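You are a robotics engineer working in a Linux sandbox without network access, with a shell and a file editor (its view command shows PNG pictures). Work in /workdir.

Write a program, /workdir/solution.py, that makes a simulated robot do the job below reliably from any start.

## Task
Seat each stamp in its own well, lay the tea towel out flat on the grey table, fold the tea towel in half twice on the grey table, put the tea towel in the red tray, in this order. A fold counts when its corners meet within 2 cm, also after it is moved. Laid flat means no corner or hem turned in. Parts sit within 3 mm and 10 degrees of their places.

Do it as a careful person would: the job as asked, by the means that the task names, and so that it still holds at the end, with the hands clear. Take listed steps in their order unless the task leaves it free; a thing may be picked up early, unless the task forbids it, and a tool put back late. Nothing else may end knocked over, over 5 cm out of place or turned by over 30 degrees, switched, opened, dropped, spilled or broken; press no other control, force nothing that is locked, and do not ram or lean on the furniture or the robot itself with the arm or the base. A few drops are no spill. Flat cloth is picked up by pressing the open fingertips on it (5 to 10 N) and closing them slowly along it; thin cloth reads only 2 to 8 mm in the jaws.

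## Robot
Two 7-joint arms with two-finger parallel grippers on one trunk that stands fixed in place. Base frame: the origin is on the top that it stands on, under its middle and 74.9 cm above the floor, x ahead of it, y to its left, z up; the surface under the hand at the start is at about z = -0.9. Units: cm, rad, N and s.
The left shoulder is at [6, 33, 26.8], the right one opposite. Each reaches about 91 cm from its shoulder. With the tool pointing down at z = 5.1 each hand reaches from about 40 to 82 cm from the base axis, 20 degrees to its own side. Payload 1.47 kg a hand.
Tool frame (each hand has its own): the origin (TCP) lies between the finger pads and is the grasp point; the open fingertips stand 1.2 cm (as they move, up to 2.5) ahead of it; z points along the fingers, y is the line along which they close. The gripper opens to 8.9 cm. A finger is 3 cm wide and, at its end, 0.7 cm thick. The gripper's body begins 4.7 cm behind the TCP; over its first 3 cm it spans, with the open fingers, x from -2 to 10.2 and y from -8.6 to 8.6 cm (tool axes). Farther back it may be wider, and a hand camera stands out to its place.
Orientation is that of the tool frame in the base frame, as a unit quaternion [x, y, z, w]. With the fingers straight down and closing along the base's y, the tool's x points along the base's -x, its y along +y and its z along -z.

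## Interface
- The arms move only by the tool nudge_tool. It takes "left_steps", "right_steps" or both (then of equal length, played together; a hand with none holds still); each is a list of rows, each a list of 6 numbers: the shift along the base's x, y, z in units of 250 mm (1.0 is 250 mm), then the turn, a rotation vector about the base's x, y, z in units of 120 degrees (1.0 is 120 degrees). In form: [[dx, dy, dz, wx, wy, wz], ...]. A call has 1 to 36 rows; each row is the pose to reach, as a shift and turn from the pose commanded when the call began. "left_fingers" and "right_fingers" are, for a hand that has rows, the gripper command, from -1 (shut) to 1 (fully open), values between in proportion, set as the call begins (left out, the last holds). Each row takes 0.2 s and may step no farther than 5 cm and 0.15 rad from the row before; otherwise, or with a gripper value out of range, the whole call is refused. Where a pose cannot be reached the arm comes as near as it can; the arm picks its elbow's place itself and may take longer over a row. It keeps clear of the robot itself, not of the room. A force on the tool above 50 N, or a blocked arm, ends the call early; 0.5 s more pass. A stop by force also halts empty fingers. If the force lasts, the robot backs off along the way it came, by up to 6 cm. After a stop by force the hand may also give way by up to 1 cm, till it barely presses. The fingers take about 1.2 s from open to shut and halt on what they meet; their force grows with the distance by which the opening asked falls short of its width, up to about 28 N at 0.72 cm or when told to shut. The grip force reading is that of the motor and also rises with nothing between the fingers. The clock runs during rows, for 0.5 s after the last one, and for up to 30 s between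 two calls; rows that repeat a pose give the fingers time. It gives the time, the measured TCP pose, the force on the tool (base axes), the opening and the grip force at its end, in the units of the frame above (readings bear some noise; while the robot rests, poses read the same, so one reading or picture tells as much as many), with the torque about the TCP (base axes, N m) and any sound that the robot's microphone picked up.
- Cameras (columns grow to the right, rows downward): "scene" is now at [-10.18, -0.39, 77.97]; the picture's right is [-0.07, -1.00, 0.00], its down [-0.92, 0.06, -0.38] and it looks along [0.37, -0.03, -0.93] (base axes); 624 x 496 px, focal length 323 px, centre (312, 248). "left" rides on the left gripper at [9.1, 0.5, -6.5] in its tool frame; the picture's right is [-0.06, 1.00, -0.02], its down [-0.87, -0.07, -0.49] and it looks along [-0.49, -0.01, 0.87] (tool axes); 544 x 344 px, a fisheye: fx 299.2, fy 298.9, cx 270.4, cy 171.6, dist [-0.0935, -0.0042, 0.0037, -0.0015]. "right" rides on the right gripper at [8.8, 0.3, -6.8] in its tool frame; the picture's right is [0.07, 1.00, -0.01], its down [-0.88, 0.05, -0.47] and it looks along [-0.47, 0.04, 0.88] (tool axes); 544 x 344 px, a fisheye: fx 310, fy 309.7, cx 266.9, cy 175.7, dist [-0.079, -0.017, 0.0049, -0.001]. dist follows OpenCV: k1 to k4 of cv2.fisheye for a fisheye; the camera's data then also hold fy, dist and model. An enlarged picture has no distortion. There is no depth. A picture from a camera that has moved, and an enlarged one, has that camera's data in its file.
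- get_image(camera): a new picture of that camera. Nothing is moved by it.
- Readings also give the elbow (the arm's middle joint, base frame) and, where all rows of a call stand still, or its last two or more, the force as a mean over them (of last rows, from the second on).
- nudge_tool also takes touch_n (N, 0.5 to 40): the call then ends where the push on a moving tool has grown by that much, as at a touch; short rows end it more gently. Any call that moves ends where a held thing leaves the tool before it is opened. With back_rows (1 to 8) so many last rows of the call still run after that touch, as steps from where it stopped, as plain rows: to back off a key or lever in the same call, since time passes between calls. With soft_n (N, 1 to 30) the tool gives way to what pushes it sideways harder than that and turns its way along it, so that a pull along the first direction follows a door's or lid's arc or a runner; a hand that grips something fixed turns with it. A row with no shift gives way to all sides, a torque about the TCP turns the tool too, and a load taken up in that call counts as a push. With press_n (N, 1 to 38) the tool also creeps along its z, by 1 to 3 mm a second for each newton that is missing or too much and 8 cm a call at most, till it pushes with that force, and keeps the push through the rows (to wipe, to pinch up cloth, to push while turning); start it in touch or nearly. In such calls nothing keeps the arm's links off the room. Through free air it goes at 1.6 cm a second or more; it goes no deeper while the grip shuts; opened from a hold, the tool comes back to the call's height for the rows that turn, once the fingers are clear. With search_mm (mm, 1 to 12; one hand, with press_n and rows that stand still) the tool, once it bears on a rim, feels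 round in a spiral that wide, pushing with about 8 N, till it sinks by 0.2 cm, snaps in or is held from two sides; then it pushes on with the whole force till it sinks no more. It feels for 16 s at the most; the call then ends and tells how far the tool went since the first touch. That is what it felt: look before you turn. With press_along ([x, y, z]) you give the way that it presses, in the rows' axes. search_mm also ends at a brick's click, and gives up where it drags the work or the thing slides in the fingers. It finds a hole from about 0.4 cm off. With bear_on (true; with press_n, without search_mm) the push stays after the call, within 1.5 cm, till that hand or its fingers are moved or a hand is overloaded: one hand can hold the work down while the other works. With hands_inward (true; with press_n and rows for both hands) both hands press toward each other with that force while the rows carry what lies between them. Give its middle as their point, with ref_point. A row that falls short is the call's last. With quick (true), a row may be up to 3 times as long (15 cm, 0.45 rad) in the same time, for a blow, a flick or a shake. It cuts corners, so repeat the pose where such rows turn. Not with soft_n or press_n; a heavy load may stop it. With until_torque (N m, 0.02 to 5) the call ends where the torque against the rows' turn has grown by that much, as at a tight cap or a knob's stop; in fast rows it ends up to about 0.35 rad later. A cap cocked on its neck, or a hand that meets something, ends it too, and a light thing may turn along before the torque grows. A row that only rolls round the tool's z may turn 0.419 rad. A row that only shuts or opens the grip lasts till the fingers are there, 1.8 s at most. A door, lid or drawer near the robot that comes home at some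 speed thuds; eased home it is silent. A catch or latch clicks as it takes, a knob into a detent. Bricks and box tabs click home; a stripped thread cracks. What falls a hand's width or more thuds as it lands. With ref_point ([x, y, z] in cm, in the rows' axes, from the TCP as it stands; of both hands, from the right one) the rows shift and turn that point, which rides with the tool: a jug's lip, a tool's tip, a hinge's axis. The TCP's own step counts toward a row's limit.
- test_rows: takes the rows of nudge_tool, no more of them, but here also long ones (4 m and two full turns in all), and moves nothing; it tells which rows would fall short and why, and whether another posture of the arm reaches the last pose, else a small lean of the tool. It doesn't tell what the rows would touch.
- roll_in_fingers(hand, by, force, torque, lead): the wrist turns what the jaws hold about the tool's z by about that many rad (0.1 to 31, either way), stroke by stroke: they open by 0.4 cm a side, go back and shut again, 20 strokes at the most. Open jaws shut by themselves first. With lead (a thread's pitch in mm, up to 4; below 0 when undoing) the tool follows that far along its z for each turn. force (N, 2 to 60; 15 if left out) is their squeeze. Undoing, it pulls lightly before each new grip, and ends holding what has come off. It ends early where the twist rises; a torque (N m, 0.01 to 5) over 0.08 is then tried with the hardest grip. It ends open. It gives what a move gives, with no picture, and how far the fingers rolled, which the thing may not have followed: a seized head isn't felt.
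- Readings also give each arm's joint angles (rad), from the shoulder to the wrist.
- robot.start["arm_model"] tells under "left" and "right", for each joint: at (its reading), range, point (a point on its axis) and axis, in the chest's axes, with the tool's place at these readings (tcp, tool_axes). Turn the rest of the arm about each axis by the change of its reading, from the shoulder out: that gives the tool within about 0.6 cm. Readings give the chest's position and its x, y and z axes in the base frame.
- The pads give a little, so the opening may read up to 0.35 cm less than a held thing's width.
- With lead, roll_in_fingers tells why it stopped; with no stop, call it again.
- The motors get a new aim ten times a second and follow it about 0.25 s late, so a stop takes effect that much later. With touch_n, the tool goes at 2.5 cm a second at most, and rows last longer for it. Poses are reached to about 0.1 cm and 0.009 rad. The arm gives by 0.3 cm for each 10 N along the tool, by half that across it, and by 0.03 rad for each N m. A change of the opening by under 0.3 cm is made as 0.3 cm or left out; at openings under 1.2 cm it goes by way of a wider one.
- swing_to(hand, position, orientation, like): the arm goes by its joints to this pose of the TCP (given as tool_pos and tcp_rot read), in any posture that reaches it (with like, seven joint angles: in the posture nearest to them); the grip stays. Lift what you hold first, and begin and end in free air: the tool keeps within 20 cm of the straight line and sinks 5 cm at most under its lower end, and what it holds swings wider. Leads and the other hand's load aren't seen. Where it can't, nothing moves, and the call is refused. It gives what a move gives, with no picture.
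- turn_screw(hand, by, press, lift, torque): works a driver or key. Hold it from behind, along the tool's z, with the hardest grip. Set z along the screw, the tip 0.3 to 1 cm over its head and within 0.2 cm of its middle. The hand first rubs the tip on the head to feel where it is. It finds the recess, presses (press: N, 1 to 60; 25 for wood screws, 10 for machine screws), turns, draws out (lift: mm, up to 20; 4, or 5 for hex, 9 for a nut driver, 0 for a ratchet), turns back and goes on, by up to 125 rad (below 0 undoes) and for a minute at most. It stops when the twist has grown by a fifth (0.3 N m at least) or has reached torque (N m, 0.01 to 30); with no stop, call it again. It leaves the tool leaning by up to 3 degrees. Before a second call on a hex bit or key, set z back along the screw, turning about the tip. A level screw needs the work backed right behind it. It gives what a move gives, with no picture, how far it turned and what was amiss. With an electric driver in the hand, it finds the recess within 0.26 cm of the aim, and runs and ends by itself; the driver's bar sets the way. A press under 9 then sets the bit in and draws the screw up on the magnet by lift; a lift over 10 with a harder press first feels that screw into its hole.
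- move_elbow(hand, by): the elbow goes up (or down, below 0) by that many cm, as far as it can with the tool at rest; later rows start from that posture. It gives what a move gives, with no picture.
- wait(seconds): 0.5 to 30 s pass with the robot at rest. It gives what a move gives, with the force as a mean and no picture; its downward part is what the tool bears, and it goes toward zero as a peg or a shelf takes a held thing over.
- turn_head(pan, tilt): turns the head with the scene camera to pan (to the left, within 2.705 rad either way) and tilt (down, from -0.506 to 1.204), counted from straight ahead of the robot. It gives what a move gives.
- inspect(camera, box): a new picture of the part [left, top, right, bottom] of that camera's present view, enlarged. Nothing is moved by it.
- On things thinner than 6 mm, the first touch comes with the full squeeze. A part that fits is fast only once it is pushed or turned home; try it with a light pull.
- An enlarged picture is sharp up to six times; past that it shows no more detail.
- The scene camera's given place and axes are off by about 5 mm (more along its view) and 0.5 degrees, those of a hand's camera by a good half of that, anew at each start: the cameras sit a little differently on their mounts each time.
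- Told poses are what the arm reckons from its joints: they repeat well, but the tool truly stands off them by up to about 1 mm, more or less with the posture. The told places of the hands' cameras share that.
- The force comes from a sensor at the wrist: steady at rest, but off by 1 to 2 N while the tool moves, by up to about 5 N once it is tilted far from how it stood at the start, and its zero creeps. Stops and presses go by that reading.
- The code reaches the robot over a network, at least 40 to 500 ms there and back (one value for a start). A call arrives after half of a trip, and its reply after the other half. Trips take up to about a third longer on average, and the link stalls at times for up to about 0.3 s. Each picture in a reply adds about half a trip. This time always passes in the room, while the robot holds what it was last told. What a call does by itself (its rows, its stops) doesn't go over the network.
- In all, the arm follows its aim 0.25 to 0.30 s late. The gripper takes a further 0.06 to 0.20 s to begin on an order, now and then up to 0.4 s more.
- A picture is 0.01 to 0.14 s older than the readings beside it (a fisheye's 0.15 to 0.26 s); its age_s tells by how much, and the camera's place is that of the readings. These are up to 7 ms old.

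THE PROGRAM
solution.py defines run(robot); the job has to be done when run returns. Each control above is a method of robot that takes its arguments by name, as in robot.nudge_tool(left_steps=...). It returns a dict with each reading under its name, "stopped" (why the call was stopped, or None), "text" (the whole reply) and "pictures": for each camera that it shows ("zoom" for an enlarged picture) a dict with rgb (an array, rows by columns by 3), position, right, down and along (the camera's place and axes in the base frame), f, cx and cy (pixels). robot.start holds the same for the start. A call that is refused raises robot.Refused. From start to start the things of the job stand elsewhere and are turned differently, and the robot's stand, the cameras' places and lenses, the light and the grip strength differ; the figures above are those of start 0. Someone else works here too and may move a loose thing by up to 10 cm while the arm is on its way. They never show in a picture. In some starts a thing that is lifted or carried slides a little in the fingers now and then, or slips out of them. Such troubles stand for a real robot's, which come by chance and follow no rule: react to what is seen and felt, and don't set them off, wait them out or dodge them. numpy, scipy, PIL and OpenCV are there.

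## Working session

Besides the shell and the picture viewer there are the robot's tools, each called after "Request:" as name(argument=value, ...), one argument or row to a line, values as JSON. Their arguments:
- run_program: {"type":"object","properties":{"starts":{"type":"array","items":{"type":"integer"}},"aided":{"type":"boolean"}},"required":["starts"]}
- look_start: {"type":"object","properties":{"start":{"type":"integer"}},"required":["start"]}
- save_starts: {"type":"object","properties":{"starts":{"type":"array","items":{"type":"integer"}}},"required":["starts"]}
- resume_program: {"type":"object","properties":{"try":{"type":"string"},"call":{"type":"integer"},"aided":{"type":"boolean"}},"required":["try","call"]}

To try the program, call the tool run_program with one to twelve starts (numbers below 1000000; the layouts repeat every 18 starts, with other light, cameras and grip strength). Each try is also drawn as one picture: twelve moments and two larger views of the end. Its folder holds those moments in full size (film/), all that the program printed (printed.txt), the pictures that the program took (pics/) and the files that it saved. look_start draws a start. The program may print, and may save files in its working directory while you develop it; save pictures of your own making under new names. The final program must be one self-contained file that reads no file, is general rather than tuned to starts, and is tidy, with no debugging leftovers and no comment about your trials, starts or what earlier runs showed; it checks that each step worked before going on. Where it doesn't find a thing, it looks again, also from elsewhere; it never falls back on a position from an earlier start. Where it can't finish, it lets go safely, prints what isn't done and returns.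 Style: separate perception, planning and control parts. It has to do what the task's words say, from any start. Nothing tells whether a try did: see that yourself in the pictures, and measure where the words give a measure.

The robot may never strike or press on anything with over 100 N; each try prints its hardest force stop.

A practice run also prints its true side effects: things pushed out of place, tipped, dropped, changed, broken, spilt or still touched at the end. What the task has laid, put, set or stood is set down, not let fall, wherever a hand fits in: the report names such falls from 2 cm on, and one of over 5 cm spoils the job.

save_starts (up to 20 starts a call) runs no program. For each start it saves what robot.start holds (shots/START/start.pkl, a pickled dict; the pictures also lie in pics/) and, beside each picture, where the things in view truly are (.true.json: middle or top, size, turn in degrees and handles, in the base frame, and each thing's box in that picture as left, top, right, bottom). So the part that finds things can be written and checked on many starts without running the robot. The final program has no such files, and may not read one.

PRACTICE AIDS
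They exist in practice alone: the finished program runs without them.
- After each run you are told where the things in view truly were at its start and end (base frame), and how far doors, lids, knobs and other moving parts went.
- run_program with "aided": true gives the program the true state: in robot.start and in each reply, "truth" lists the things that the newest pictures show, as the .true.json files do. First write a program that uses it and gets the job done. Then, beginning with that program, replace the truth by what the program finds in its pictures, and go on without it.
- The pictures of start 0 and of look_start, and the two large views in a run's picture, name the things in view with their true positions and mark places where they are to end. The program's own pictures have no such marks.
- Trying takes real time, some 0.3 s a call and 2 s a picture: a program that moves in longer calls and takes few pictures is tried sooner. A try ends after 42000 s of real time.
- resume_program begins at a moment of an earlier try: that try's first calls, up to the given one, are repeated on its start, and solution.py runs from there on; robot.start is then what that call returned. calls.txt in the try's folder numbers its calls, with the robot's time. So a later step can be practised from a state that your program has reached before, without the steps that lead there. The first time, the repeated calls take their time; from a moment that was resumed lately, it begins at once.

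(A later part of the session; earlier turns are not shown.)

View /workdir/out/m.png

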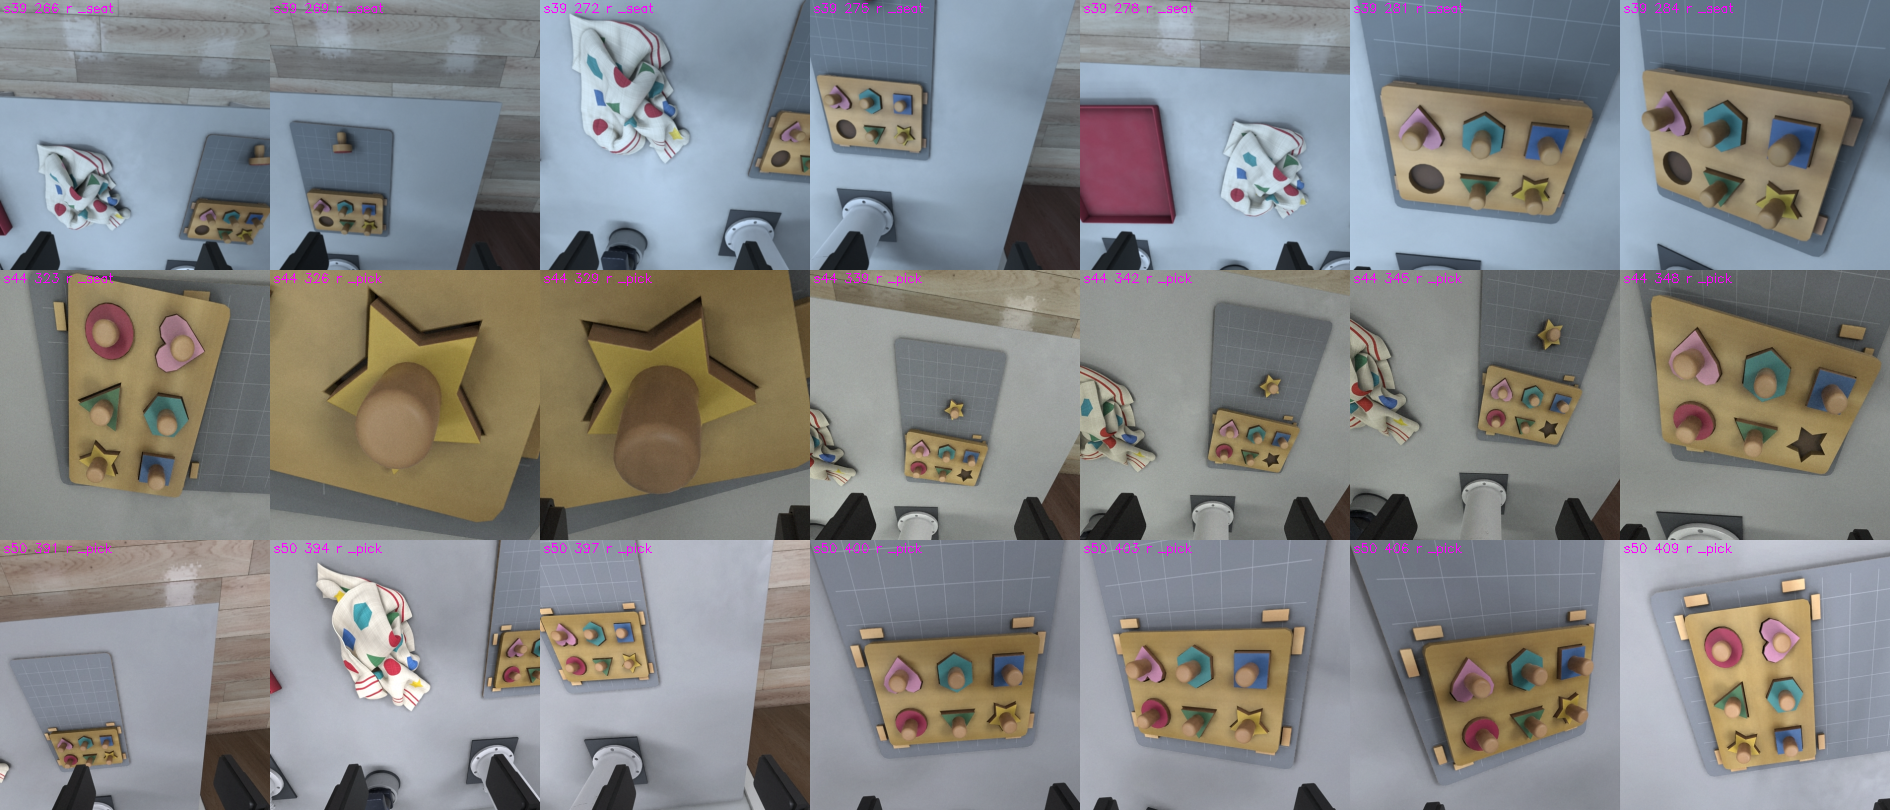

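```bash
cd /workdir; wc -l src/*.py; cat src/c_stamps.py
```

```text
  329 src/a_base.py
  260 src/b_see.py
  228 src/c_stamps.py
  182 src/d_towel.py
   75 src/f_plan.py
  128 src/g_plan.py
  219 src/h_job.py
  524 src/i_towel.py
   49 src/z_run.py
 1994 total
# ======================================================================================
# Perception: stamps and wells
# ======================================================================================

class Shape:
    """The outline of a well of the usual size, about the axis of its stamp's knob."""

    def __init__(self, name, polygon, symmetry, colour):
        self.name, self.period, self.colour = name, 2 * np.pi / symmetry, np.array(colour)
        self.perimeter = norm(polygon - np.roll(polygon, 1, 0)).sum()
        self.area = abs(cross(polygon, np.roll(polygon, 1, 0)).sum()) / 2
        inside = cv2.fillPoly(np.zeros((801, 801), np.uint8), [np.int32(polygon[:, ::-1] * 1600 + 6400)], 1, shift=4)
        field = ndi.distance_transform_edt(1 - inside) - ndi.distance_transform_edt(inside) + inside
        self._field = ndi.gaussian_filter(field / 100, 1.5)

    def distance(self, points):
        """How far the points lie outside the outline."""
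        return ndi.map_coordinates(self._field, np.moveaxis(points * 100 + 400, -1, 0), order=1, mode="nearest")


def regular(radii):
    return direction(np.arange(len(radii)) * 2 * np.pi / len(radii)) * np.array(radii)[:, None]


HALF_HEART = np.array([[1.94, 0], [0.11, 1.65], [-0.71, 1.96], [-1.43, 1.66], [-1.77, 0.97], [-1.59, 0.37], [-1.24, 0]])
SHAPES = (
    Shape("round", regular([1.8] * 48), 48, (0.36, 0.8)),
    Shape("triangle", regular([2.32] * 3), 3, (0.15, -0.33)),
    Shape("star", regular([2.11, 1.17] * 5), 5, (0.72, 0.1)),
    Shape("heart", np.vstack([HALF_HEART, HALF_HEART[-2:0:-1] * (1, -1)]), 1, (0.07, 0.35)),
    Shape("hexagon", regular([2.024] * 6), 6, (-0.27, -0.48)),
    Shape("square", regular([2.213] * 4), 4, (-0.46, -0.24)),
)
WOOD = np.array([0.46, 0.22])
OTHER_COLOURS = [WOOD, (0.62, 0.36), (0.26, 0.2), (0.0, 0.0)]
PLAY = 0.07           # a stamp's outline lies this far inside that of its well
BASE_HEIGHT = 1.25    # from a stamp's foot to its coloured face
KNOB_HEIGHT = 2.55    # from there to its top
WELL_DEPTH = 0.72

Sighting = namedtuple("Sighting", "camera points")


class Face(namedtuple("Face", "centre yaw lean scale support")):
    """Where a well's mouth or a stamp's coloured face is, and the share of its outline that was seen."""

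    @property
    def axes(self):
        return tool_axes(self.yaw, self.lean) * (1, -1, -1)

    @property
    def up(self):
        return self.axes[:, 2]

    def meet(self, camera, points):
        """Where the lines of sight through the points meet the face's plane."""
        sight, up = points - camera, self.up
        return camera + sight * ((self.centre - camera) @ up / (sight @ up))[..., None]

    def misses(self, shape, sighting, play):
        own = (self.meet(*sighting) - self.centre) @ self.axes[:, :2]
        return (shape.distance(own / self.scale) + play) * self.scale


def match_face(shape, sighting, scale, play, reach):
    """A first guess at the level face whose outline passes through most of the points."""
    points = sighting.points[::1 + len(sighting.points) // 90]
    middle = np.array(cv2.minEnclosingCircle(points[:, :2].astype(np.float32))[0])
    ticks = np.arange(-reach, reach + 0.01, 0.1)
    centres = middle + np.stack(np.meshgrid(ticks, ticks), -1).reshape(-1, 2)
    yaws = np.arange(0, shape.period, 0.09)
    misses = np.array([shape.distance(turned(points[:, :2] - centres[:, None], -yaw) / scale) + play for yaw in yaws])
    scores = (np.exp(-(misses / 0.1) ** 2) - 0.5 * (misses > 0.2)).sum(-1)
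    i, j = np.unravel_index(scores.argmax(), scores.shape)
    return Face(at(centres[j], points[0, 2]), yaws[i], np.zeros(2), scale, 0.0)


def fit_face(shape, sightings, guess, play, height=0.001, lean=0.001, scale=0.001):
    """Refine a guess on outlines seen from one or more places; the last three are its uncertainties."""
    def face(v):
        return Face(guess.centre + v[:3], guess.yaw + v[3], guess.lean + v[4:6], guess.scale + v[6], 0.0)

    def misses(v):
        return np.concatenate([face(v).misses(shape, sighting, play) for sighting in sightings])

    def residuals(v, tolerance):
        m = misses(v)
        return np.r_[m / np.hypot(1, m / tolerance) / 0.06, v / (9, 9, height, 0.3, lean, lean, scale)]

    values = np.zeros(7)
    for tolerance in (0.12, 0.04):
        values = least_squares(residuals, values, args=(tolerance,), method="lm", max_nfev=400, xtol=1e-5).x
    seen = (np.abs(misses(values)) < 0.035).sum() * 0.05 / len(sightings)
    return face(values)._replace(support=seen / shape.perimeter / guess.scale)


def find_holder(plan, allowed):
    """The outline of the wooden holder, or None."""
    warm = allowed & plan.seen & (plan.yellow > 0.15) & (plan.red > 0.09) & (plan.red < 0.37)
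    wood = largest(plan.opened(plan.closed(warm, 0.3), 0.3))
    wood = largest(plan.opened(ndi.binary_fill_holes(plan.closed(wood, 1.6)), 3.5))
    return Box.around(plan.xy[wood]) if plan.area(wood) > 80 else None


def board_under(holder):
    """The board is nearly as grey as the table, but its cleats keep the holder at its near end."""
    return Box(holder.centre + 7.3 * direction(holder.yaw), np.array([33.0, 21.4]), holder.yaw)


def find_wells(plan, holder=None):
    """The empty wells that are in full view, by shape: in the holder's top if that is known, else level."""
    warm = plan.shown & (plan.yellow + plan.red > 0.2)
    top = ndi.maximum_filter(plan.blurred(plan.light * warm, 0.3), int(4.5 / plan.cell))
    wood = plan.grown(warm & (plan.light > 0.6 * top), -0.1)
    level = plan.blurred(plan.light * wood, 0.5) / (plan.blurred(wood, 0.5) + 1e-9)
    dark = plan.shown & (warm | ~plan.seen) & ((plan.light < 0.74 * level) | ~plan.grown(wood, 0.5))
    wells = {}
    for part in plan.parts(plan.opened(dark, 0.06), 5, 15):
        sighting = Sighting(plan.view.position, at(plan.outline(part, 0.05), plan.z))
        fits = []
        for shape in SHAPES:
            scale = np.sqrt(plan.area(part) / shape.area)
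            if 0.85 < scale < 1.15:
                guess = match_face(shape, sighting, scale, plan.cell / 2, 0.2)
                fits.append((np.abs(guess.misses(shape, sighting, plan.cell / 2)).mean(), shape, guess))
        if fits:
            _, shape, guess = min(fits, key=lambda fit: fit[0])
            if holder:
                guess = guess._replace(centre=holder.meet(sighting.camera, guess.centre), lean=holder.lean)
            well = fit_face(shape, [sighting], guess, plan.cell / 2, scale=0.1)
            if well.support > 0.7 and np.abs(well.misses(shape, sighting, plan.cell / 2)).mean() < 0.05:
                wells[shape] = well
    return wells


def colour_classes(plan):
    """For each cell the index of the nearest colour: those of the stamps first, then wood and the rest."""
    colours = [shape.colour for shape in SHAPES] + OTHER_COLOURS
    nearest = np.argmin([np.hypot(plan.yellow - yellow, plan.red - red) for yellow, red in colours], 0)
    return np.where(plan.seen, nearest, -1)


def find_stamps(plan, allowed, scale):
    """The stamps in a wide view. The towel's print has their colours, but cream around it and no knob."""
    classes = colour_classes(plan)
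    wood = plan.opened(plan.seen & (plan.yellow > 0.27) & (plan.red > 0.05) & (plan.red < 0.42), 0.3)
    cream = plan.opened((plan.yellow > 0.05) & (plan.yellow < 0.22) & (np.abs(plan.red) < 0.08), 0.25)
    likely = (plan.blurred(wood, 1.0) > 0.03) & (plan.blurred(cream & allowed, 1.0) < 0.15)
    stamps = {}
    for i, shape in enumerate(SHAPES):
        mask = plan.opened(allowed & (classes == i), 0.15)
        strength = plan.blurred(mask * unlike_wood(plan, shape) ** 2, 1.1) * likely
        place = at(plan.xy[np.unravel_index(strength.argmax(), strength.shape)], plan.z)
        sighting = sight_stamp(Plan(plan.view, place, 3.5, 0.04, plan.grey, False), shape)
        if strength.max() > 0.008 and sighting:
            face = fit_face(shape, [sighting], match_face(shape, sighting, scale, PLAY, 0.8), PLAY, lean=0.1, scale=0.03)
            if face.support > 0.2:
                stamps[shape] = face
    return stamps


def unlike_wood(plan, shape):
    return (np.dstack([plan.yellow, plan.red]) - WOOD) @ unit(shape.colour - WOOD)


def sight_stamp(plan, shape):
    """The outline of what is seen of the stamp's coloured face, or None."""
    rough = plan.opened(colour_classes(plan) == SHAPES.index(shape), 0.08)
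    if plan.area(rough) < 0.6:
        return None
    purity, colours = unlike_wood(plan, shape), plan.blurred(np.dstack([plan.yellow, plan.red]), 0.015)
    own = np.median(colours[rough & (purity >= np.sort(purity[rough])[-int(1.5 / plan.cell ** 2):][0])], 0)
    mask = plan.seen & np.any([norm(colours - gloss * own) < (0.09 + 0.11 * norm(own)) * gloss ** 2
                               for gloss in (1.0, 0.85, 0.72)], 0)
    parts = plan.parts(plan.opened(plan.closed(mask, 0.03), 0.05), 0.25)
    if not parts:
        return None
    return Sighting(plan.view.position, at(np.vstack([plan.outline(part, 0.05) for part in parts]), plan.z))


def locate_stamp(shape, sightings, scale):
    """The stamp's face, with its height and lean, from two or more sightings that agree; else None."""
    if len(sightings) < 2 or None in sightings:
        return None
    guesses = [match_face(shape, sighting, scale, PLAY, 0.6) for sighting in sightings]
    levels = [fit_face(shape, sightings, guess, PLAY, height=0.5, scale=0.01) for guess in guesses]
    level = max(levels, key=lambda fit: fit.support)
    starts = [level] + [level._replace(lean=0.2 * direction(way * np.pi / 2)) for way in range(4)]
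    leant = [fit_face(shape, sightings, start, PLAY, height=0.5, lean=0.3, scale=0.01) for start in starts]
    face = max(leant, key=lambda fit: fit.support)
    if norm(face.lean) < 0.1 or face.support < 1.12 * level.support:
        face = level
    agreeing = sum(np.mean(np.abs(face.misses(shape, sighting, PLAY)) < 0.05) > 0.25 for sighting in sightings)
    return face if agreeing > 1 else None


def sits_in_well(face, holder):
    """Within the holder's outline a stamp can be level and this low only in a well."""
    ahead, aside, height = (face.centre - holder.centre) @ holder.axes / holder.scale
    return abs(ahead) < 5 and abs(aside) < 8 and abs(height - BASE_HEIGHT + WELL_DEPTH) < 0.28 and norm(face.lean) < 0.15


def calibrate(sightings):
    """From wells seen in several views of one camera: its error on its mount, and where the wells are."""
    shapes = [shape for shape in SHAPES if sum(shape in wells for _, wells in sightings) > 1]
    marks = [(view, shapes.index(shape), view.project(well.centre))
             for view, wells in sightings for shape, well in wells.items() if shape in shapes]

    def residuals(v):
        places = v[6:].reshape(-1, 3)
        misses = [(view.corrected(v[:6]).project(places[i]) - pixel) / view.focal / 0.0015 for view, i, pixel in marks]
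        return np.r_[np.ravel(misses), v[:3] / 0.25, v[3:6] / 0.005]

    start = [np.mean([wells[shape].centre for _, wells in sightings if shape in wells], 0) for shape in shapes]
    fit = least_squares(residuals, np.r_[np.zeros(6), np.ravel(start)])
    return fit.x[:6], dict(zip(shapes, fit.x[6:].reshape(-1, 3))), np.sqrt(np.mean(fit.fun ** 2))


def holder_face(places, sightings, error):
    """The holder's top, through the mouths of its wells."""
    points = np.array(list(places.values()))
    spread = points - points.mean(0)
    slope = np.linalg.solve(spread[:, :2].T @ spread[:, :2] + np.eye(2), spread[:, :2].T @ spread[:, 2])
    scales = [well.scale * (view.corrected(error).position - places[shape])[2] / (view.position - well.centre)[2]
              for view, wells in sightings for shape, well in wells.items() if shape in places]
    return Face(points.mean(0), 0.0, slope, np.median(scales), 1.0)
```

```bash
cd /workdir; cat src/h_job.py; cat src/z_run.py
```

```text
# ======================================================================================
# The job: getting to know the workplace
# ======================================================================================

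TOUCH_GIVE = 0.1      # how far the arm gives at a light touch


class Bench:
    """The robot at its table, and what it has found out about both."""

    def __init__(self, robot):
        self.arms = Arms(robot)
        self.cameras = Cameras(self.arms)
        self.table = None     # its outline
        self.board = None     # the outline of the board under the stamp holder
        self.z = 0.0          # the table's height

    def over(self, p, height):
        return at(p, self.z + height)

    def park(self, hands=HANDS, aside=30):
        self.arms.move({hand: Pose(self.over((46, aside * SIDE[hand]), 24), 0.6 * SIDE[hand]) for hand in hands})

    def overview(self, camera="scene"):
        return self.cameras.plan(camera, self.over((38, 0), 0), np.array([34, 70]), 0.25)

    def get_to_know(self):
        self.park()
        plan = self.overview()
        bare = bare_table(plan)
        if plan.area(bare) < 1000:
            raise Setback("the table is not in sight")
        self.table = find_table(plan)
        self.arms.wall = self.table.edge(-1)
        holder = find_holder(plan, (self.table.depth(plan.xy) > 9) & (plan.xy[..., 1] < 10))
        if holder:
            self.board = board_under(holder)
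            bare &= self.board.depth(plan.xy) < 0
        spot = free_spot(plan, bare & (plan.xy[..., 0] > 18) & (norm(plan.xy - SHOULDER["right"]) > 22), (28, -14))
        for hand in HANDS:
            own = self.overview(hand)
            where = plan.grown(bare, -3) & own.seen & (own.light > 0.7 * np.median(own.light[bare & own.seen]))
            self.cameras.greys[hand] = tuple(np.median(chroma(own.rgb[where]), 1))
        self._feel_table("right", spot)

    def _feel_table(self, hand, spot):
        arms = self.arms
        arms.move({hand: [Pose(self.over(spot, height), azimuth(hand, spot)) for height in (14, TIP + 1.5)]}, opening=0)
        if not arms.shift([hand], -4 * UP, step=0.2, touch_n=3):
            raise Setback("the table was not felt")
        self.z = (arms.position(hand) + TIP * arms.axes(hand)[:, 2])[2] + TOUCH_GIVE
        arms.go(hand, self.over(spot, 14), opening=FULL_OPENING)


# ======================================================================================
# The job: the stamps
# ======================================================================================

class Stamps:
    """Seats each stamp in its well, with the right hand."""

    HAND = "right"

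    def __init__(self, bench):
        self.bench, self.arms, self.cameras = bench, bench.arms, bench.cameras
        self.holder = None    # its top face
        self.seated = {}      # the faces of the stamps that were seen to sit in their wells

    def run(self):
        if self.holder is None:
            self._measure_holder()
        tries = dict.fromkeys(SHAPES, 0)
        while True:
            stamps, spare = self._survey()
            wells = self._inspect_holder(stamps)
            stamps.update(self.seated)
            waiting = [shape for shape in stamps if shape not in self.seated and tries[shape] < 6]
            if not waiting:
                break
            shape = min(waiting, key=lambda one: (tries[one], *awkwardness(one, stamps, wells, self.holder)))
            aside = wells.get(shape, stamps[shape])._replace(centre=at(spare, self.holder.centre[2]), lean=np.zeros(2))
            with suppress(Setback):
                hold = self._pick(shape, stamps[shape], wells.get(shape, aside))
                if shape not in wells or not self._seat(hold, wells[shape], knobs_around(shape, stamps), tries[shape]):
                    self._carry(hold, aside, knobs_around(shape, stamps))
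            tries[shape] += 1
            self._let_go()
        if len(self.seated) < len(SHAPES):
            raise Setback("not seated: " + ", ".join(shape.name for shape in SHAPES if shape not in self.seated))

    def _view(self, target, distance, slant, reach, cell, yaw=0.0, lean=(0.0, 0.0), opening=FULL_OPENING):
        self.arms.move({self.HAND: viewpoint(self.HAND, target, distance, slant, yaw, lean)}, opening=opening)
        return self.cameras.plan(self.HAND, target, reach, cell)

    def _wide_views(self):
        """Plans of the board and then of the table around it, with the cells that lie on the table."""
        targets = [(38, -35), (30, -35), (48, -15), (48, -52), (28, -12), (25, -52), (42, 8)]
        for target in ([self.bench.board.point(0.2, 0)] if self.bench.board else []) + targets:
            plan = self._view(self.bench.over(target, 2), 36, 0.36, np.array([19, 23]), 0.1)
            yield plan, self.bench.table.depth(plan.xy) > -1

    def _measure_holder(self):
        """See the wells from all sides; that tells where they are and how the camera sits."""
        for plan, on_table in self._wide_views():
            box = find_holder(plan, on_table)
            if not box:
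                continue
            sightings = []
            for distance, yaw, lean in ((25, -1.7, (0, 0)), (22, 0, (0, 0.45)), (19, 0, (0, 0)), (32, 0, (-0.4, 0)),
                                        (22, 0, (0, -0.45)), (25, 1.7, (0, 0))):
                close = self._view(self.bench.over(box.centre, 2), distance, 0.35, 10.5, 0.04, yaw, lean)
                sightings.append((close.view, find_wells(close)))
            if sum(len(wells) > 1 for _, wells in sightings) < 4:
                continue
            error, places, misfit = calibrate(sightings)
            if misfit < 2:
                self.cameras.errors[self.HAND] = error
                self.holder = holder_face(places, sightings, error)
                self.bench.board = board_under(box)
                return
        raise Setback("the stamp holder was not found")

    def _survey(self):
        """Where the holder and the stamps are now, and a spare place to put one down."""
        stamps, spare = {}, None
        for plan, on_table in self._wide_views():
            if spare is None:
                box = find_holder(plan, on_table)
                if box:
                    self.holder = self.holder._replace(centre=at(box.centre, self.holder.centre[2]), yaw=box.yaw)
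                    self.bench.board = board_under(box)
                grey = on_table & plan.seen & (np.abs(plan.yellow + 0.04) < 0.08) & (np.abs(plan.red) < 0.08)
                spare = free_spot(plan, plan.closed(grey, 0.3), self.bench.board.point(0.3, 0), 4.5)
            stamps = {**find_stamps(plan, on_table, self.holder.scale), **stamps}
            if all(shape in stamps or shape in self.seated for shape in SHAPES):
                break
        return stamps, spare

    def _inspect_holder(self, stamps):
        """Look at the holder until each well is seen empty or with its stamp seated. Gives the empty ones."""
        holder, wells, sightings = self.holder, {}, {shape: [] for shape in SHAPES}
        height = (BASE_HEIGHT - WELL_DEPTH) * holder.scale
        for yaw, lean in ((0, (0, 0)), (0, (0, 0.45)), (0, (0, -0.45)), (1.5, (0, 0))):
            plan = self._view(holder.centre, 22 + 2 * yaw, 0.3, 11, 0.04, yaw, lean)
            wells = {**find_wells(plan, holder), **wells}
            self.seated = {shape: face for shape, face in self.seated.items() if shape not in wells}
            for shape in stamps.keys() - wells.keys() - self.seated.keys():
                place = at(stamps[shape].centre, holder.centre[2] + height)
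                sightings[shape] += filter(None, [sight_stamp(Plan(plan.view, place, 3.5, 0.03, plan.grey, False), shape)])
                face = locate_stamp(shape, sightings[shape], holder.scale)
                if face and sits_in_well(face, holder):
                    self.seated[shape] = face
            if len(wells) + len(self.seated) == len(SHAPES):
                break
        return wells

    def _pick(self, shape, stamp, goal):
        """Look at the stamp from above and from the side, and take it by its knob."""
        arms, hand, scale = self.arms, self.HAND, self.holder.scale
        hold, stamp = plan_hold(hand, shape, stamp._replace(lean=np.zeros(2)), goal)
        above = sight_stamp(self._view(stamp.centre, 16, 0.2, 3.5, 0.02, hold.pose(stamp).yaw, opening=3.4), shape)
        if above is None:
            raise Setback("the stamp has gone")
        seen = fit_face(shape, [above], match_face(shape, above, scale, PLAY, 0.5), PLAY, height=0.5, lean=0.1)
        hold, seen = plan_hold(hand, shape, seen._replace(lean=np.zeros(2)), goal)
        arms.move({hand: hold.pose(seen, 3.6)})
        stamp = locate_stamp(shape, [above, sight_stamp(self.cameras.plan(hand, seen.centre, 3.2, 0.02), shape)], scale)
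        if stamp is None:
            raise Setback("the stamp has moved")
        hold, stamp = plan_hold(hand, shape, stamp, goal)
        arms.move({hand: hold.pose(stamp, 2.9)}, step=2, opening=2.9)
        if arms.move({hand: hold.pose(stamp)}, step=0.5, touch_n=5):
            if (self._held_face(hold).centre - stamp.centre) @ stamp.up > 0.8:
                raise Setback("the fingers met something")
        arms.stay([hand], 0)
        self._check_hold()
        return hold

    def _check_hold(self):
        if not 0.9 < self.arms.opening(self.HAND) < 2.2:
            raise Setback("the stamp is not in the fingers")

    def _held_face(self, hold):
        return hold.face(self.arms.position(self.HAND), self.arms.axes(self.HAND), self.holder.scale)

    def _carry(self, hold, goal, knobs):
        """Take the stamp to just over the goal, as low as the other stamps allow."""
        start, rise = self._held_face(hold), BASE_HEIGHT * goal.scale + 1.3
        turn = low_detour(start.centre[:2], goal.centre[:2], knobs)
        z = max(goal.centre[2] + rise + (KNOB_HEIGHT * goal.scale if turn is None else 0), start.centre[2] + 1.2)
        way = [start._replace(centre=at(start.centre, z), lean=goal.lean), goal._replace(centre=at(goal.centre, z))]
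        if turn is not None:
            way.insert(1, goal._replace(centre=at(turn, z)))
        self.arms.move({self.HAND: [hold.pose(start, 1.0)] + [hold.pose(face) for face in way] + [hold.pose(goal, rise)]},
                       step=1.8)
        self._check_hold()

    def _seat(self, hold, well, knobs, earlier_tries):
        """Lower the stamp into its well, feeling for it if it lands on the rim. Tells whether it went in."""
        def depth():
            return BASE_HEIGHT * well.scale - (self._held_face(hold).centre - well.centre) @ well.up

        self._carry(hold, well, knobs)
        self.arms.move({self.HAND: hold.pose(well, -0.3)}, step=0.25, touch_n=3)
        touched = depth()
        if touched < 0.52 + 0.1 * earlier_tries:
            self.arms.stay([self.HAND], rows=2, press_n=6, search_mm=4, press_along=[0, 0, -1])
        return depth() > min(0.52, touched + 0.35)

    def _let_go(self):
        """Set down what is still held, open and rise."""
        arms, hand = self.arms, self.HAND
        if hand in arms.gripping and arms.opening(hand) > 0.5 and arms.force(hand)[2] < 1.5:
            with suppress(Setback):
                arms.shift([hand], -7 * UP, step=0.3, touch_n=3)
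        arms.stay([hand], 2.8)
        arms.shift([hand], 4 * UP, step=2)



# ======================================================================================
# The job as a whole
# ======================================================================================

STEPS = ("seat the stamps", "lay the towel out flat", "fold it once", "fold it again", "put it in the tray")


class Job:
    def __init__(self, robot):
        self.bench = Bench(robot)
        self.stamps, self.tray = Stamps(self.bench), Tray(self.bench)
        self.done = 0         # how many of the steps stand done

    def work(self):
        self.bench.get_to_know()
        self.stamps.run()
        spreading, folding = Spreading(self.bench, self.tray), Folding(self.bench, self.tray)
        for attempt in range(8):
            self.done = 1
            try:
                sheet = spreading.run(attempt)
                for step in (folding.first_fold, folding.second_fold, folding.put_in_tray):
                    self.done += 1
                    sheet = step(sheet)
                self.done += 1
                return
            except Setback as setback:
                print(f"Starting over with the towel: {setback}.")
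            folding.let_go()
            with suppress(Setback):
                folding.take_from_tray()
        self.done = 1
        raise Setback("the towel could not be folded and put away")

    def check_stamps(self):
        if self.done:
            self.stamps.run()


def run(robot):
    job = Job(robot)
    for part in (job.work, job.tray.put_back, job.check_stamps, job.bench.park):
        try:
            part()
        except Setback as setback:
            print(f"Gave up: {setback}.")
    print("Not done: " + ", ".join(STEPS[job.done:]) + "." if STEPS[job.done:] else "All steps are done.")
```

```bash
cd /workdir; cat src/a_base.py; cat src/f_plan.py
```

```text
"""Seat the stamps, then lay out, fold twice and put away the tea towel.

Units are cm, rad and N in the robot's base frame. The file has four parts: geometry and
control, perception, planning, and the steps of the job.
"""
from collections import namedtuple
from contextlib import suppress
from copy import copy

import cv2
import numpy as np
from scipy import ndimage as ndi
from scipy.optimize import least_squares, linear_sum_assignment
from scipy.spatial.transform import Rotation

HANDS = ("left", "right")
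SIDE = {"left": 1, "right": -1}
OTHER = {"left": "right", "right": "left"}
SHOULDER = {"left": np.array([6.0, 33.0]), "right": np.array([6.0, -33.0])}
FULL_OPENING = 8.9
TIP = 2.55            # the nearly shut fingertips stand this far ahead of the TCP
ELBOW_RADIUS = 5.5
ELBOW_LIMIT = 3.13    # folded farther, the arm swings its elbow out by itself
LONGEST_STRETCH = 64.2
UP = np.array([0.0, 0.0, 1.0])
# Balls that cover a hand with its camera: x, y, z in the tool frame, and the radius.
HAND_BALLS = np.array([[9, 0, -7, 3.5], [0, 3.5, -8, 4.5], [0, -3.5, -8, 4.5], [0, 0, -16, 5.5], [0, 0, -25, 5.5]])


class Setback(Exception):
    """A step did not work out; the caller looks again and retries or gives up."""


# ======================================================================================
# Geometry
# ======================================================================================

def wrap(angle, period=2 * np.pi):
    return (angle + period / 2) % period - period / 2


def norm(v):
    return np.linalg.norm(v, axis=-1)


def unit(v):
    v = np.asarray(v, float)
    return v / np.maximum(norm(v), 1e-9)[..., None]


def cross(a, b):
    return a[..., 0] * b[..., 1] - a[..., 1] * b[..., 0]


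def heading(v):
    return np.arctan2(v[1], v[0])


def direction(angle):
    return np.stack([np.cos(angle), np.sin(angle)], -1)


def turned(v, angle):
    c, s = np.cos(angle), np.sin(angle)
    return np.asarray(v, float) @ np.array([[c, s], [-s, c]])


def at(p, z):
    """The point or points p at the height z."""
    p = np.asarray(p, float)[..., :2]
    return np.concatenate([p, np.full(p.shape[:-1] + (1,), z)], -1)


def leaning(lean):
    """The rotation that swings a downward axis toward the level vector lean, by its length."""
    return Rotation.from_rotvec([lean[1], -lean[0], 0.0]).as_matrix()


def tool_axes(yaw, lean=(0.0, 0.0)):
    """Fingers down, the camera's side toward yaw, and then leant."""
    c, s = np.cos(yaw), np.sin(yaw)
    return leaning(lean) @ np.array([[c, s, 0.0], [s, -c, 0.0], [0.0, 0.0, -1.0]])


def yaw_and_lean(axes):
    z = axes[:, 2]
    lean = unit(z[:2]) * np.arctan2(norm(z[:2]), -z[2])
    return heading(leaning(-lean) @ axes[:, 0]), lean


def tip_ahead(opening):
    """How far the fingertips stand ahead of the TCP."""
    return np.interp(opening, (3, 4, 6, FULL_OPENING), (TIP, 2.48, 2.15, 1.29))


def azimuth(hand, p):
    return heading(np.asarray(p[:2]) - SHOULDER[hand])


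def reach_lean(hand, p):
    """The lean that keeps the arm off its own base when near, and off its full length when far."""
    out = p[..., :2] - SHOULDER[hand]
    nearest = np.interp(p[..., 2], (5, 17), (24, 30))
    farthest = 7.6 + np.sqrt(62.5 ** 2 - np.minimum(p[..., 2] - 2, 58) ** 2)
    return unit(out) * (norm(out) - np.clip(norm(out), nearest, farthest))[..., None] / 24


def arm_stretch(hand, tips, along):
    """How far the wrist is from the shoulder while the fingers point along that axis."""
    back = at(SHOULDER[hand], 26.8) - tips + (24.7 + TIP) * along
    return np.hypot(back @ along, norm(np.cross(back, along)) - 7.6)


class Line(namedtuple("Line", "point normal")):
    """A line on the table, with the side that counts as positive."""

    def distance(self, points):
        return (np.asarray(points)[..., :2] - self.point) @ self.normal

    def foot(self, point, distance=0.0):
        """The nearest point that lies at that distance from the line."""
        return point + (distance - self.distance(point)) * self.normal

    def x_at(self, y):
        return self.point[0] - (y - self.point[1]) * self.normal[1] / self.normal[0]


# ======================================================================================
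# Control
# ======================================================================================

Pose = namedtuple("Pose", "position yaw lean", defaults=(None, (0.0, 0.0)))


def exact_pose(hand, position, axes):
    """The pose that gives the tool just these axes, whatever lean its reach would add."""
    yaw, lean = yaw_and_lean(axes)
    return Pose(position, yaw, lean - reach_lean(hand, position))


class Linkage:
    """One arm's joints, to foresee where its elbow goes."""

    def __init__(self, model, chest):
        self.model = {key: np.array(model[key], float) for key in ("at", "point", "axis", "tcp", "tool_axes")}
        self.chest = np.array(chest, float)

    def _pose(self, joints):
        """The tool's position and axes, the Jacobian (m and rad) and the elbow."""
        model, turn, origin, points, axes = self.model, np.eye(3), self.chest, [], []
        turns = Rotation.from_rotvec(model["axis"] * (joints - model["at"])[:, None]).as_matrix()
        for point, axis, own in zip(model["point"], model["axis"], turns):
            points.append(origin + turn @ point)
            axes.append(turn @ axis)
            origin, turn = origin + turn @ (point - own @ point), turn @ own
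        tcp = origin + turn @ model["tcp"]
        jacobian = np.c_[np.cross(axes, tcp - np.array(points)) / 100, axes].T
        return tcp, turn @ model["tool_axes"].T, jacobian, points[3]

    def follow(self, joints, rows, free=1.0):
        """The joints and the elbow at each row, as the free joints make the least moves."""
        postures, elbows = [], []
        for position, axes in rows:
            for share in (0.5, 1.0, 1.0):
                tcp, now, jacobian, elbow = self._pose(joints)
                jacobian = jacobian * free
                error = np.r_[(position - tcp) / 100, Rotation.from_matrix(axes @ now.T).as_rotvec()]
                move = jacobian.T @ np.linalg.solve(jacobian @ jacobian.T + 1e-4 * np.eye(6), error)
                joints = joints + share * move / max(1.0, norm(move) / 0.6)
            postures.append(joints)
            elbows.append(elbow)
        return np.array(postures), np.array(elbows)

    def swivelled(self, joints, row, twist):
        """The posture for the same pose of the tool in which the third joint reads twist."""
        q = joints
        guess = np.array([q[0] + q[2] - twist, q[1] * np.cos(q[2]), twist, q[3], 0.0, q[5], q[6] + q[4] * np.cos(q[5])])
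        return self.follow(guess, [row] * 3, np.arange(7) != 2)[0][-1]


class Arms:
    """Moves the hands through lists of poses and keeps the newest readings."""

    def __init__(self, robot):
        self.robot = robot
        self.readings = robot.start
        self.linkages = {hand: Linkage(robot.start["arm_model"][hand], robot.start["chest position"])
                         for hand in HANDS}
        self.wall = None      # the line behind the robot that the elbows keep clear of
        self.gripping = set()

    def call(self, name, **arguments):
        try:
            reply = getattr(self.robot, name)(**arguments)
        except self.robot.Refused as refusal:
            raise Setback(str(refusal)) from refusal
        if "left_tool_pos" in reply:
            self.readings = reply
        return reply

    def position(self, hand):
        return np.array(self.readings[hand + "_tool_pos"], float)

    def axes(self, hand):
        return Rotation.from_quat(self.readings[hand + "_tcp_rot"]).as_matrix()

    def yaw(self, hand):
        return yaw_and_lean(self.axes(hand))[0]

    def joints(self, hand):
        return np.array(self.readings[hand + "_joint angles"], float)

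    def opening(self, hand):
        return self.readings[hand + "_grip_width"]

    def squeeze(self, hand):
        return self.readings[hand + "_grasp_force"]

    def force(self, hand):
        return np.array(self.readings[hand + "_wrist_force"], float)

    def span(self):
        return norm(self.position("left") - self.position("right"))

    def _state(self, hand):
        """Position, lean and yaw in one vector; the yaw counts the turns of the wrist."""
        p = self.position(hand)
        yaw, lean = yaw_and_lean(self.axes(hand))
        wound = azimuth(hand, p) + SIDE[hand] * self.joints(hand)[6]
        return np.r_[p, lean - reach_lean(hand, p), wound + wrap(yaw - wound)]

    def _rows(self, routes, step):
        """Cut routes into short rows; the hands pass their poses at the same time."""
        rows = {hand: [self._state(hand)] for hand in routes}
        for poses in zip(*routes.values()):
            legs, effort, shares = {}, np.full(40, 1e-6), np.linspace(0, 1, 41)
            for hand, pose in zip(routes, poses):
                last, ahead = rows[hand][-1], azimuth(hand, pose.position)
                yaw = last[5] if pose.yaw is None else ahead + wrap(pose.yaw - ahead)
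                legs[hand] = np.r_[pose.position, pose.lean, yaw] - last
                fine = last + np.outer(shares, legs[hand])
                fine[:, 3:5] += reach_lean(hand, fine)
                steps = np.diff(fine, axis=0)
                effort = np.max([effort, norm(steps[:, :3]) / step, norm(steps[:, 3:]) / 0.13], 0)
            effort = np.r_[0, np.cumsum(effort)]
            shares = np.interp(np.linspace(0, effort[-1], 2 + int(effort[-1]))[1:], effort, shares)
            for hand, leg in legs.items():
                rows[hand] += list(rows[hand][-1] + np.outer(shares, leg))
        return {hand: [(r[:3], tool_axes(r[5], r[3:5] + reach_lean(hand, r))) for r in rows[hand]] for hand in rows}

    def _mind_elbow(self, hand, rows):
        """Change the arm's posture first if it has drifted or would bring the elbow near the wall."""
        linkage, joints = self.linkages[hand], self.joints(hand)
        enough = min(ELBOW_RADIUS + 3, self.wall.distance(self.readings[hand + "_elbow"]) - 0.7)

        def room(start):
            postures, elbows = linkage.follow(start, rows[1:])
            if postures[:, 3].max() > max(ELBOW_LIMIT, joints[3] + 0.01):
                return 0.0
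            return min(self.wall.distance(elbows).min(), ELBOW_RADIUS + 3)

        present = room(joints)
        drifted = abs(joints[2]) > 0.7 and hand not in self.gripping and self.position(hand)[2] > 10
        if present >= enough and not drifted:
            return
        postures = [linkage.swivelled(joints, rows[0], twist) for twist in (0.0, -0.5, 0.5)]
        rooms = [room(posture) for posture in postures]
        if max(rooms + [present]) < min(enough, ELBOW_RADIUS + 1.5):
            raise Setback(f"the {hand} elbow has no room")
        if max(rooms) >= present + (0.0 if drifted else 0.5):
            self.call("swing_to", hand=hand, position=self.position(hand).tolist(),
                      orientation=list(self.readings[hand + "_tcp_rot"]), like=postures[np.argmax(rooms)].tolist())

    def _mind_hands(self, rows):
        """Refuse rows that bring the two hands together."""
        left, right = (np.array([p + HAND_BALLS[:, :3] @ axes.T
                                 for p, axes in rows.get(hand, [(self.position(hand), self.axes(hand))])])
                       for hand in HANDS)
        gaps = (norm(left[:, :, None] - right[:, None]) - HAND_BALLS[:, 3:] - HAND_BALLS[:, 3]).min((1, 2))
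        if gaps.min() < min(1.5, gaps[0] - 0.2):
            raise Setback("the hands would meet")

    def move(self, routes, step=4.5, opening=None, **options):
        """Take each hand through its pose or poses. Tells whether a touch ended the move."""
        routes = {hand: [r] if isinstance(r, Pose) else r for hand, r in routes.items()}
        rows = self._rows(routes, step)
        self._mind_hands(rows)
        for hand in rows if self.wall else ():
            self._mind_elbow(hand, rows[hand])
        while any(len(r) > 1 for r in rows.values()):
            steps = {hand: np.array([np.r_[(p - r[0][0]) / 25,
                                           Rotation.from_matrix(m @ r[0][1].T).as_rotvec() / np.radians(120)]
                                     for p, m in r[1:37]]) for hand, r in rows.items()}
            count = min(np.argmax(np.r_[norm(s[:, 3:]) > 0.98, True]) for s in steps.values())
            stopped = self._nudge({hand: s[:count] for hand, s in steps.items()}, opening, options)
            if not stopped:
                rows = {hand: r[count:] for hand, r in rows.items()}
            elif "left the tool" in stopped and not self.gripping & set(routes):
                return self.move(routes, step, opening, **options)
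            elif "touch_n" in options and "left the tool" not in stopped and "blocked" not in stopped:
                return True
            else:
                raise Setback(stopped)
        return False

    def go(self, hand, position, yaw=None, lean=(0.0, 0.0), **options):
        return self.move({hand: Pose(position, yaw, lean)}, **options)

    def shifted(self, hand, offset):
        """The hand's present pose, moved by an offset."""
        state = self._state(hand)
        return Pose(state[:3] + offset, None, state[3:5])

    def shift(self, hands, offset, **options):
        return self.move({hand: self.shifted(hand, offset) for hand in hands}, **options)

    def stay(self, hands, opening=None, rows=1, **options):
        """Keep the hands where they are, while the fingers move or the tools press."""
        self._nudge({hand: np.zeros((rows, 6)) for hand in hands}, opening, options)

    def _nudge(self, steps, opening, options):
        arguments = {hand + "_steps": s.tolist() for hand, s in steps.items()}
        if opening is not None:
            command = float(np.clip(2 * opening / FULL_OPENING - 1, -1, 1))
            arguments.update({hand + "_fingers": command for hand in steps})
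            self.gripping = self.gripping | set(steps) if opening == 0 else self.gripping - set(steps)
        return self.call("nudge_tool", **arguments, **options)["stopped"]


# ======================================================================================
# Planning
# ======================================================================================

CAMERA = np.array([9.0, 0.0, -6.7])       # about where a hand's camera sits in its tool frame
GRASP_HEIGHT = TIP + 0.55                 # of the TCP over a stamp's face


def viewpoint(hand, target, distance, slant, yaw=0.0, lean=(0.0, 0.0)):
    """The pose from which the hand's camera sees the target, slant rad off the fingers' direction."""
    sight = CAMERA + distance * np.array([-np.sin(slant), 0.0, np.cos(slant)])
    position = target - tool_axes(yaw, lean) @ sight
    for _ in range(6):
        position = (position + target - tool_axes(yaw, lean + reach_lean(hand, position)) @ sight) / 2
    return Pose(position, yaw, lean)


def free_spot(plan, free, near, enough=6.0):
    """A point with free table all around it, close to near."""
    room = ndi.distance_transform_edt(np.pad(free, 1))[1:-1, 1:-1] * plan.cell
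    room = np.minimum(room, enough) - 0.1 * norm(plan.xy - near)
    return plan.xy[np.unravel_index(room.argmax(), room.shape)]


class Hold(namedtuple("Hold", "hand offset axes")):
    """The tool's position and axes as seen from the face of the stamp that it holds."""

    def pose(self, face, rise=0.0):
        """The tool's pose that has the stamp at face, or so much above it."""
        return exact_pose(self.hand, face.centre + face.axes @ (self.offset + rise * UP), face.axes @ self.axes)

    def face(self, position, axes, scale):
        """Where the stamp is while the tool stands so."""
        own = axes @ self.axes.T
        return Face(position - own @ self.offset, *yaw_and_lean(own * (1, -1, -1)), scale, 0.0)


def plan_hold(hand, shape, stamp, goal):
    """A hold that turns the wrist least and leaves the arm room at both ends, and which like yaw counts."""
    turn = wrap(goal.yaw - stamp.yaw, shape.period)
    yaw = turn - np.clip(turn, -1.9, 1.9)
    needs = []
    for face, own in ((goal, yaw), (stamp, yaw - turn)):
        wanted = reach_lean(hand, at(face.centre[:2] - 24 * face.lean, 9.0))
        needs.append(np.clip(wanted @ direction(own), -0.25, 0.25))
    lean = direction(yaw) * max(needs, key=abs)
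    hold = Hold(hand, GRASP_HEIGHT * UP, goal.axes.T @ tool_axes(yaw, goal.lean + lean))
    return hold, stamp._replace(yaw=goal.yaw - turn)


def low_detour(start, goal, knobs):
    """The turning point of a short way that takes a stamp past all knobs, or None."""
    ticks = np.arange(-12, 12.1, 1.0)
    turns = (start + goal) / 2 + np.stack(np.meshgrid(ticks, ticks), -1).reshape(-1, 2)
    turns = turns[turns[:, 0] >= min(start[0], goal[0])]
    shares = np.linspace(0, 1, 30)[:, None, None]
    ways = np.concatenate([start + (turns - start) * shares, goal + (turns - goal) * shares])
    room = np.min([np.full(len(turns), 4.4)] + [norm(ways - knob).min(0) for knob in knobs], 0)
    best = np.argmax(room - 0.02 * (norm(turns - start) + norm(turns - goal)))
    return turns[best] if room[best] > 3.6 else None


def knobs_around(shape, stamps):
    return [face.centre[:2] for other, face in stamps.items() if other is not shape]


def awkwardness(shape, stamps, wells, holder):
    """Ranks the stamps: first those that can be carried low, and near wells before the far ones hide them."""
    if shape not in wells:
        return 2, norm(stamps[shape].centre - holder.centre)
    hemmed_in = low_detour(stamps[shape].centre[:2], wells[shape].centre[:2], knobs_around(shape, stamps)) is None
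    ahead, aside = (wells[shape].centre - holder.centre) @ holder.axes[:, :2]
    return int(hemmed_in), ahead + 0.3 * abs(aside)
```

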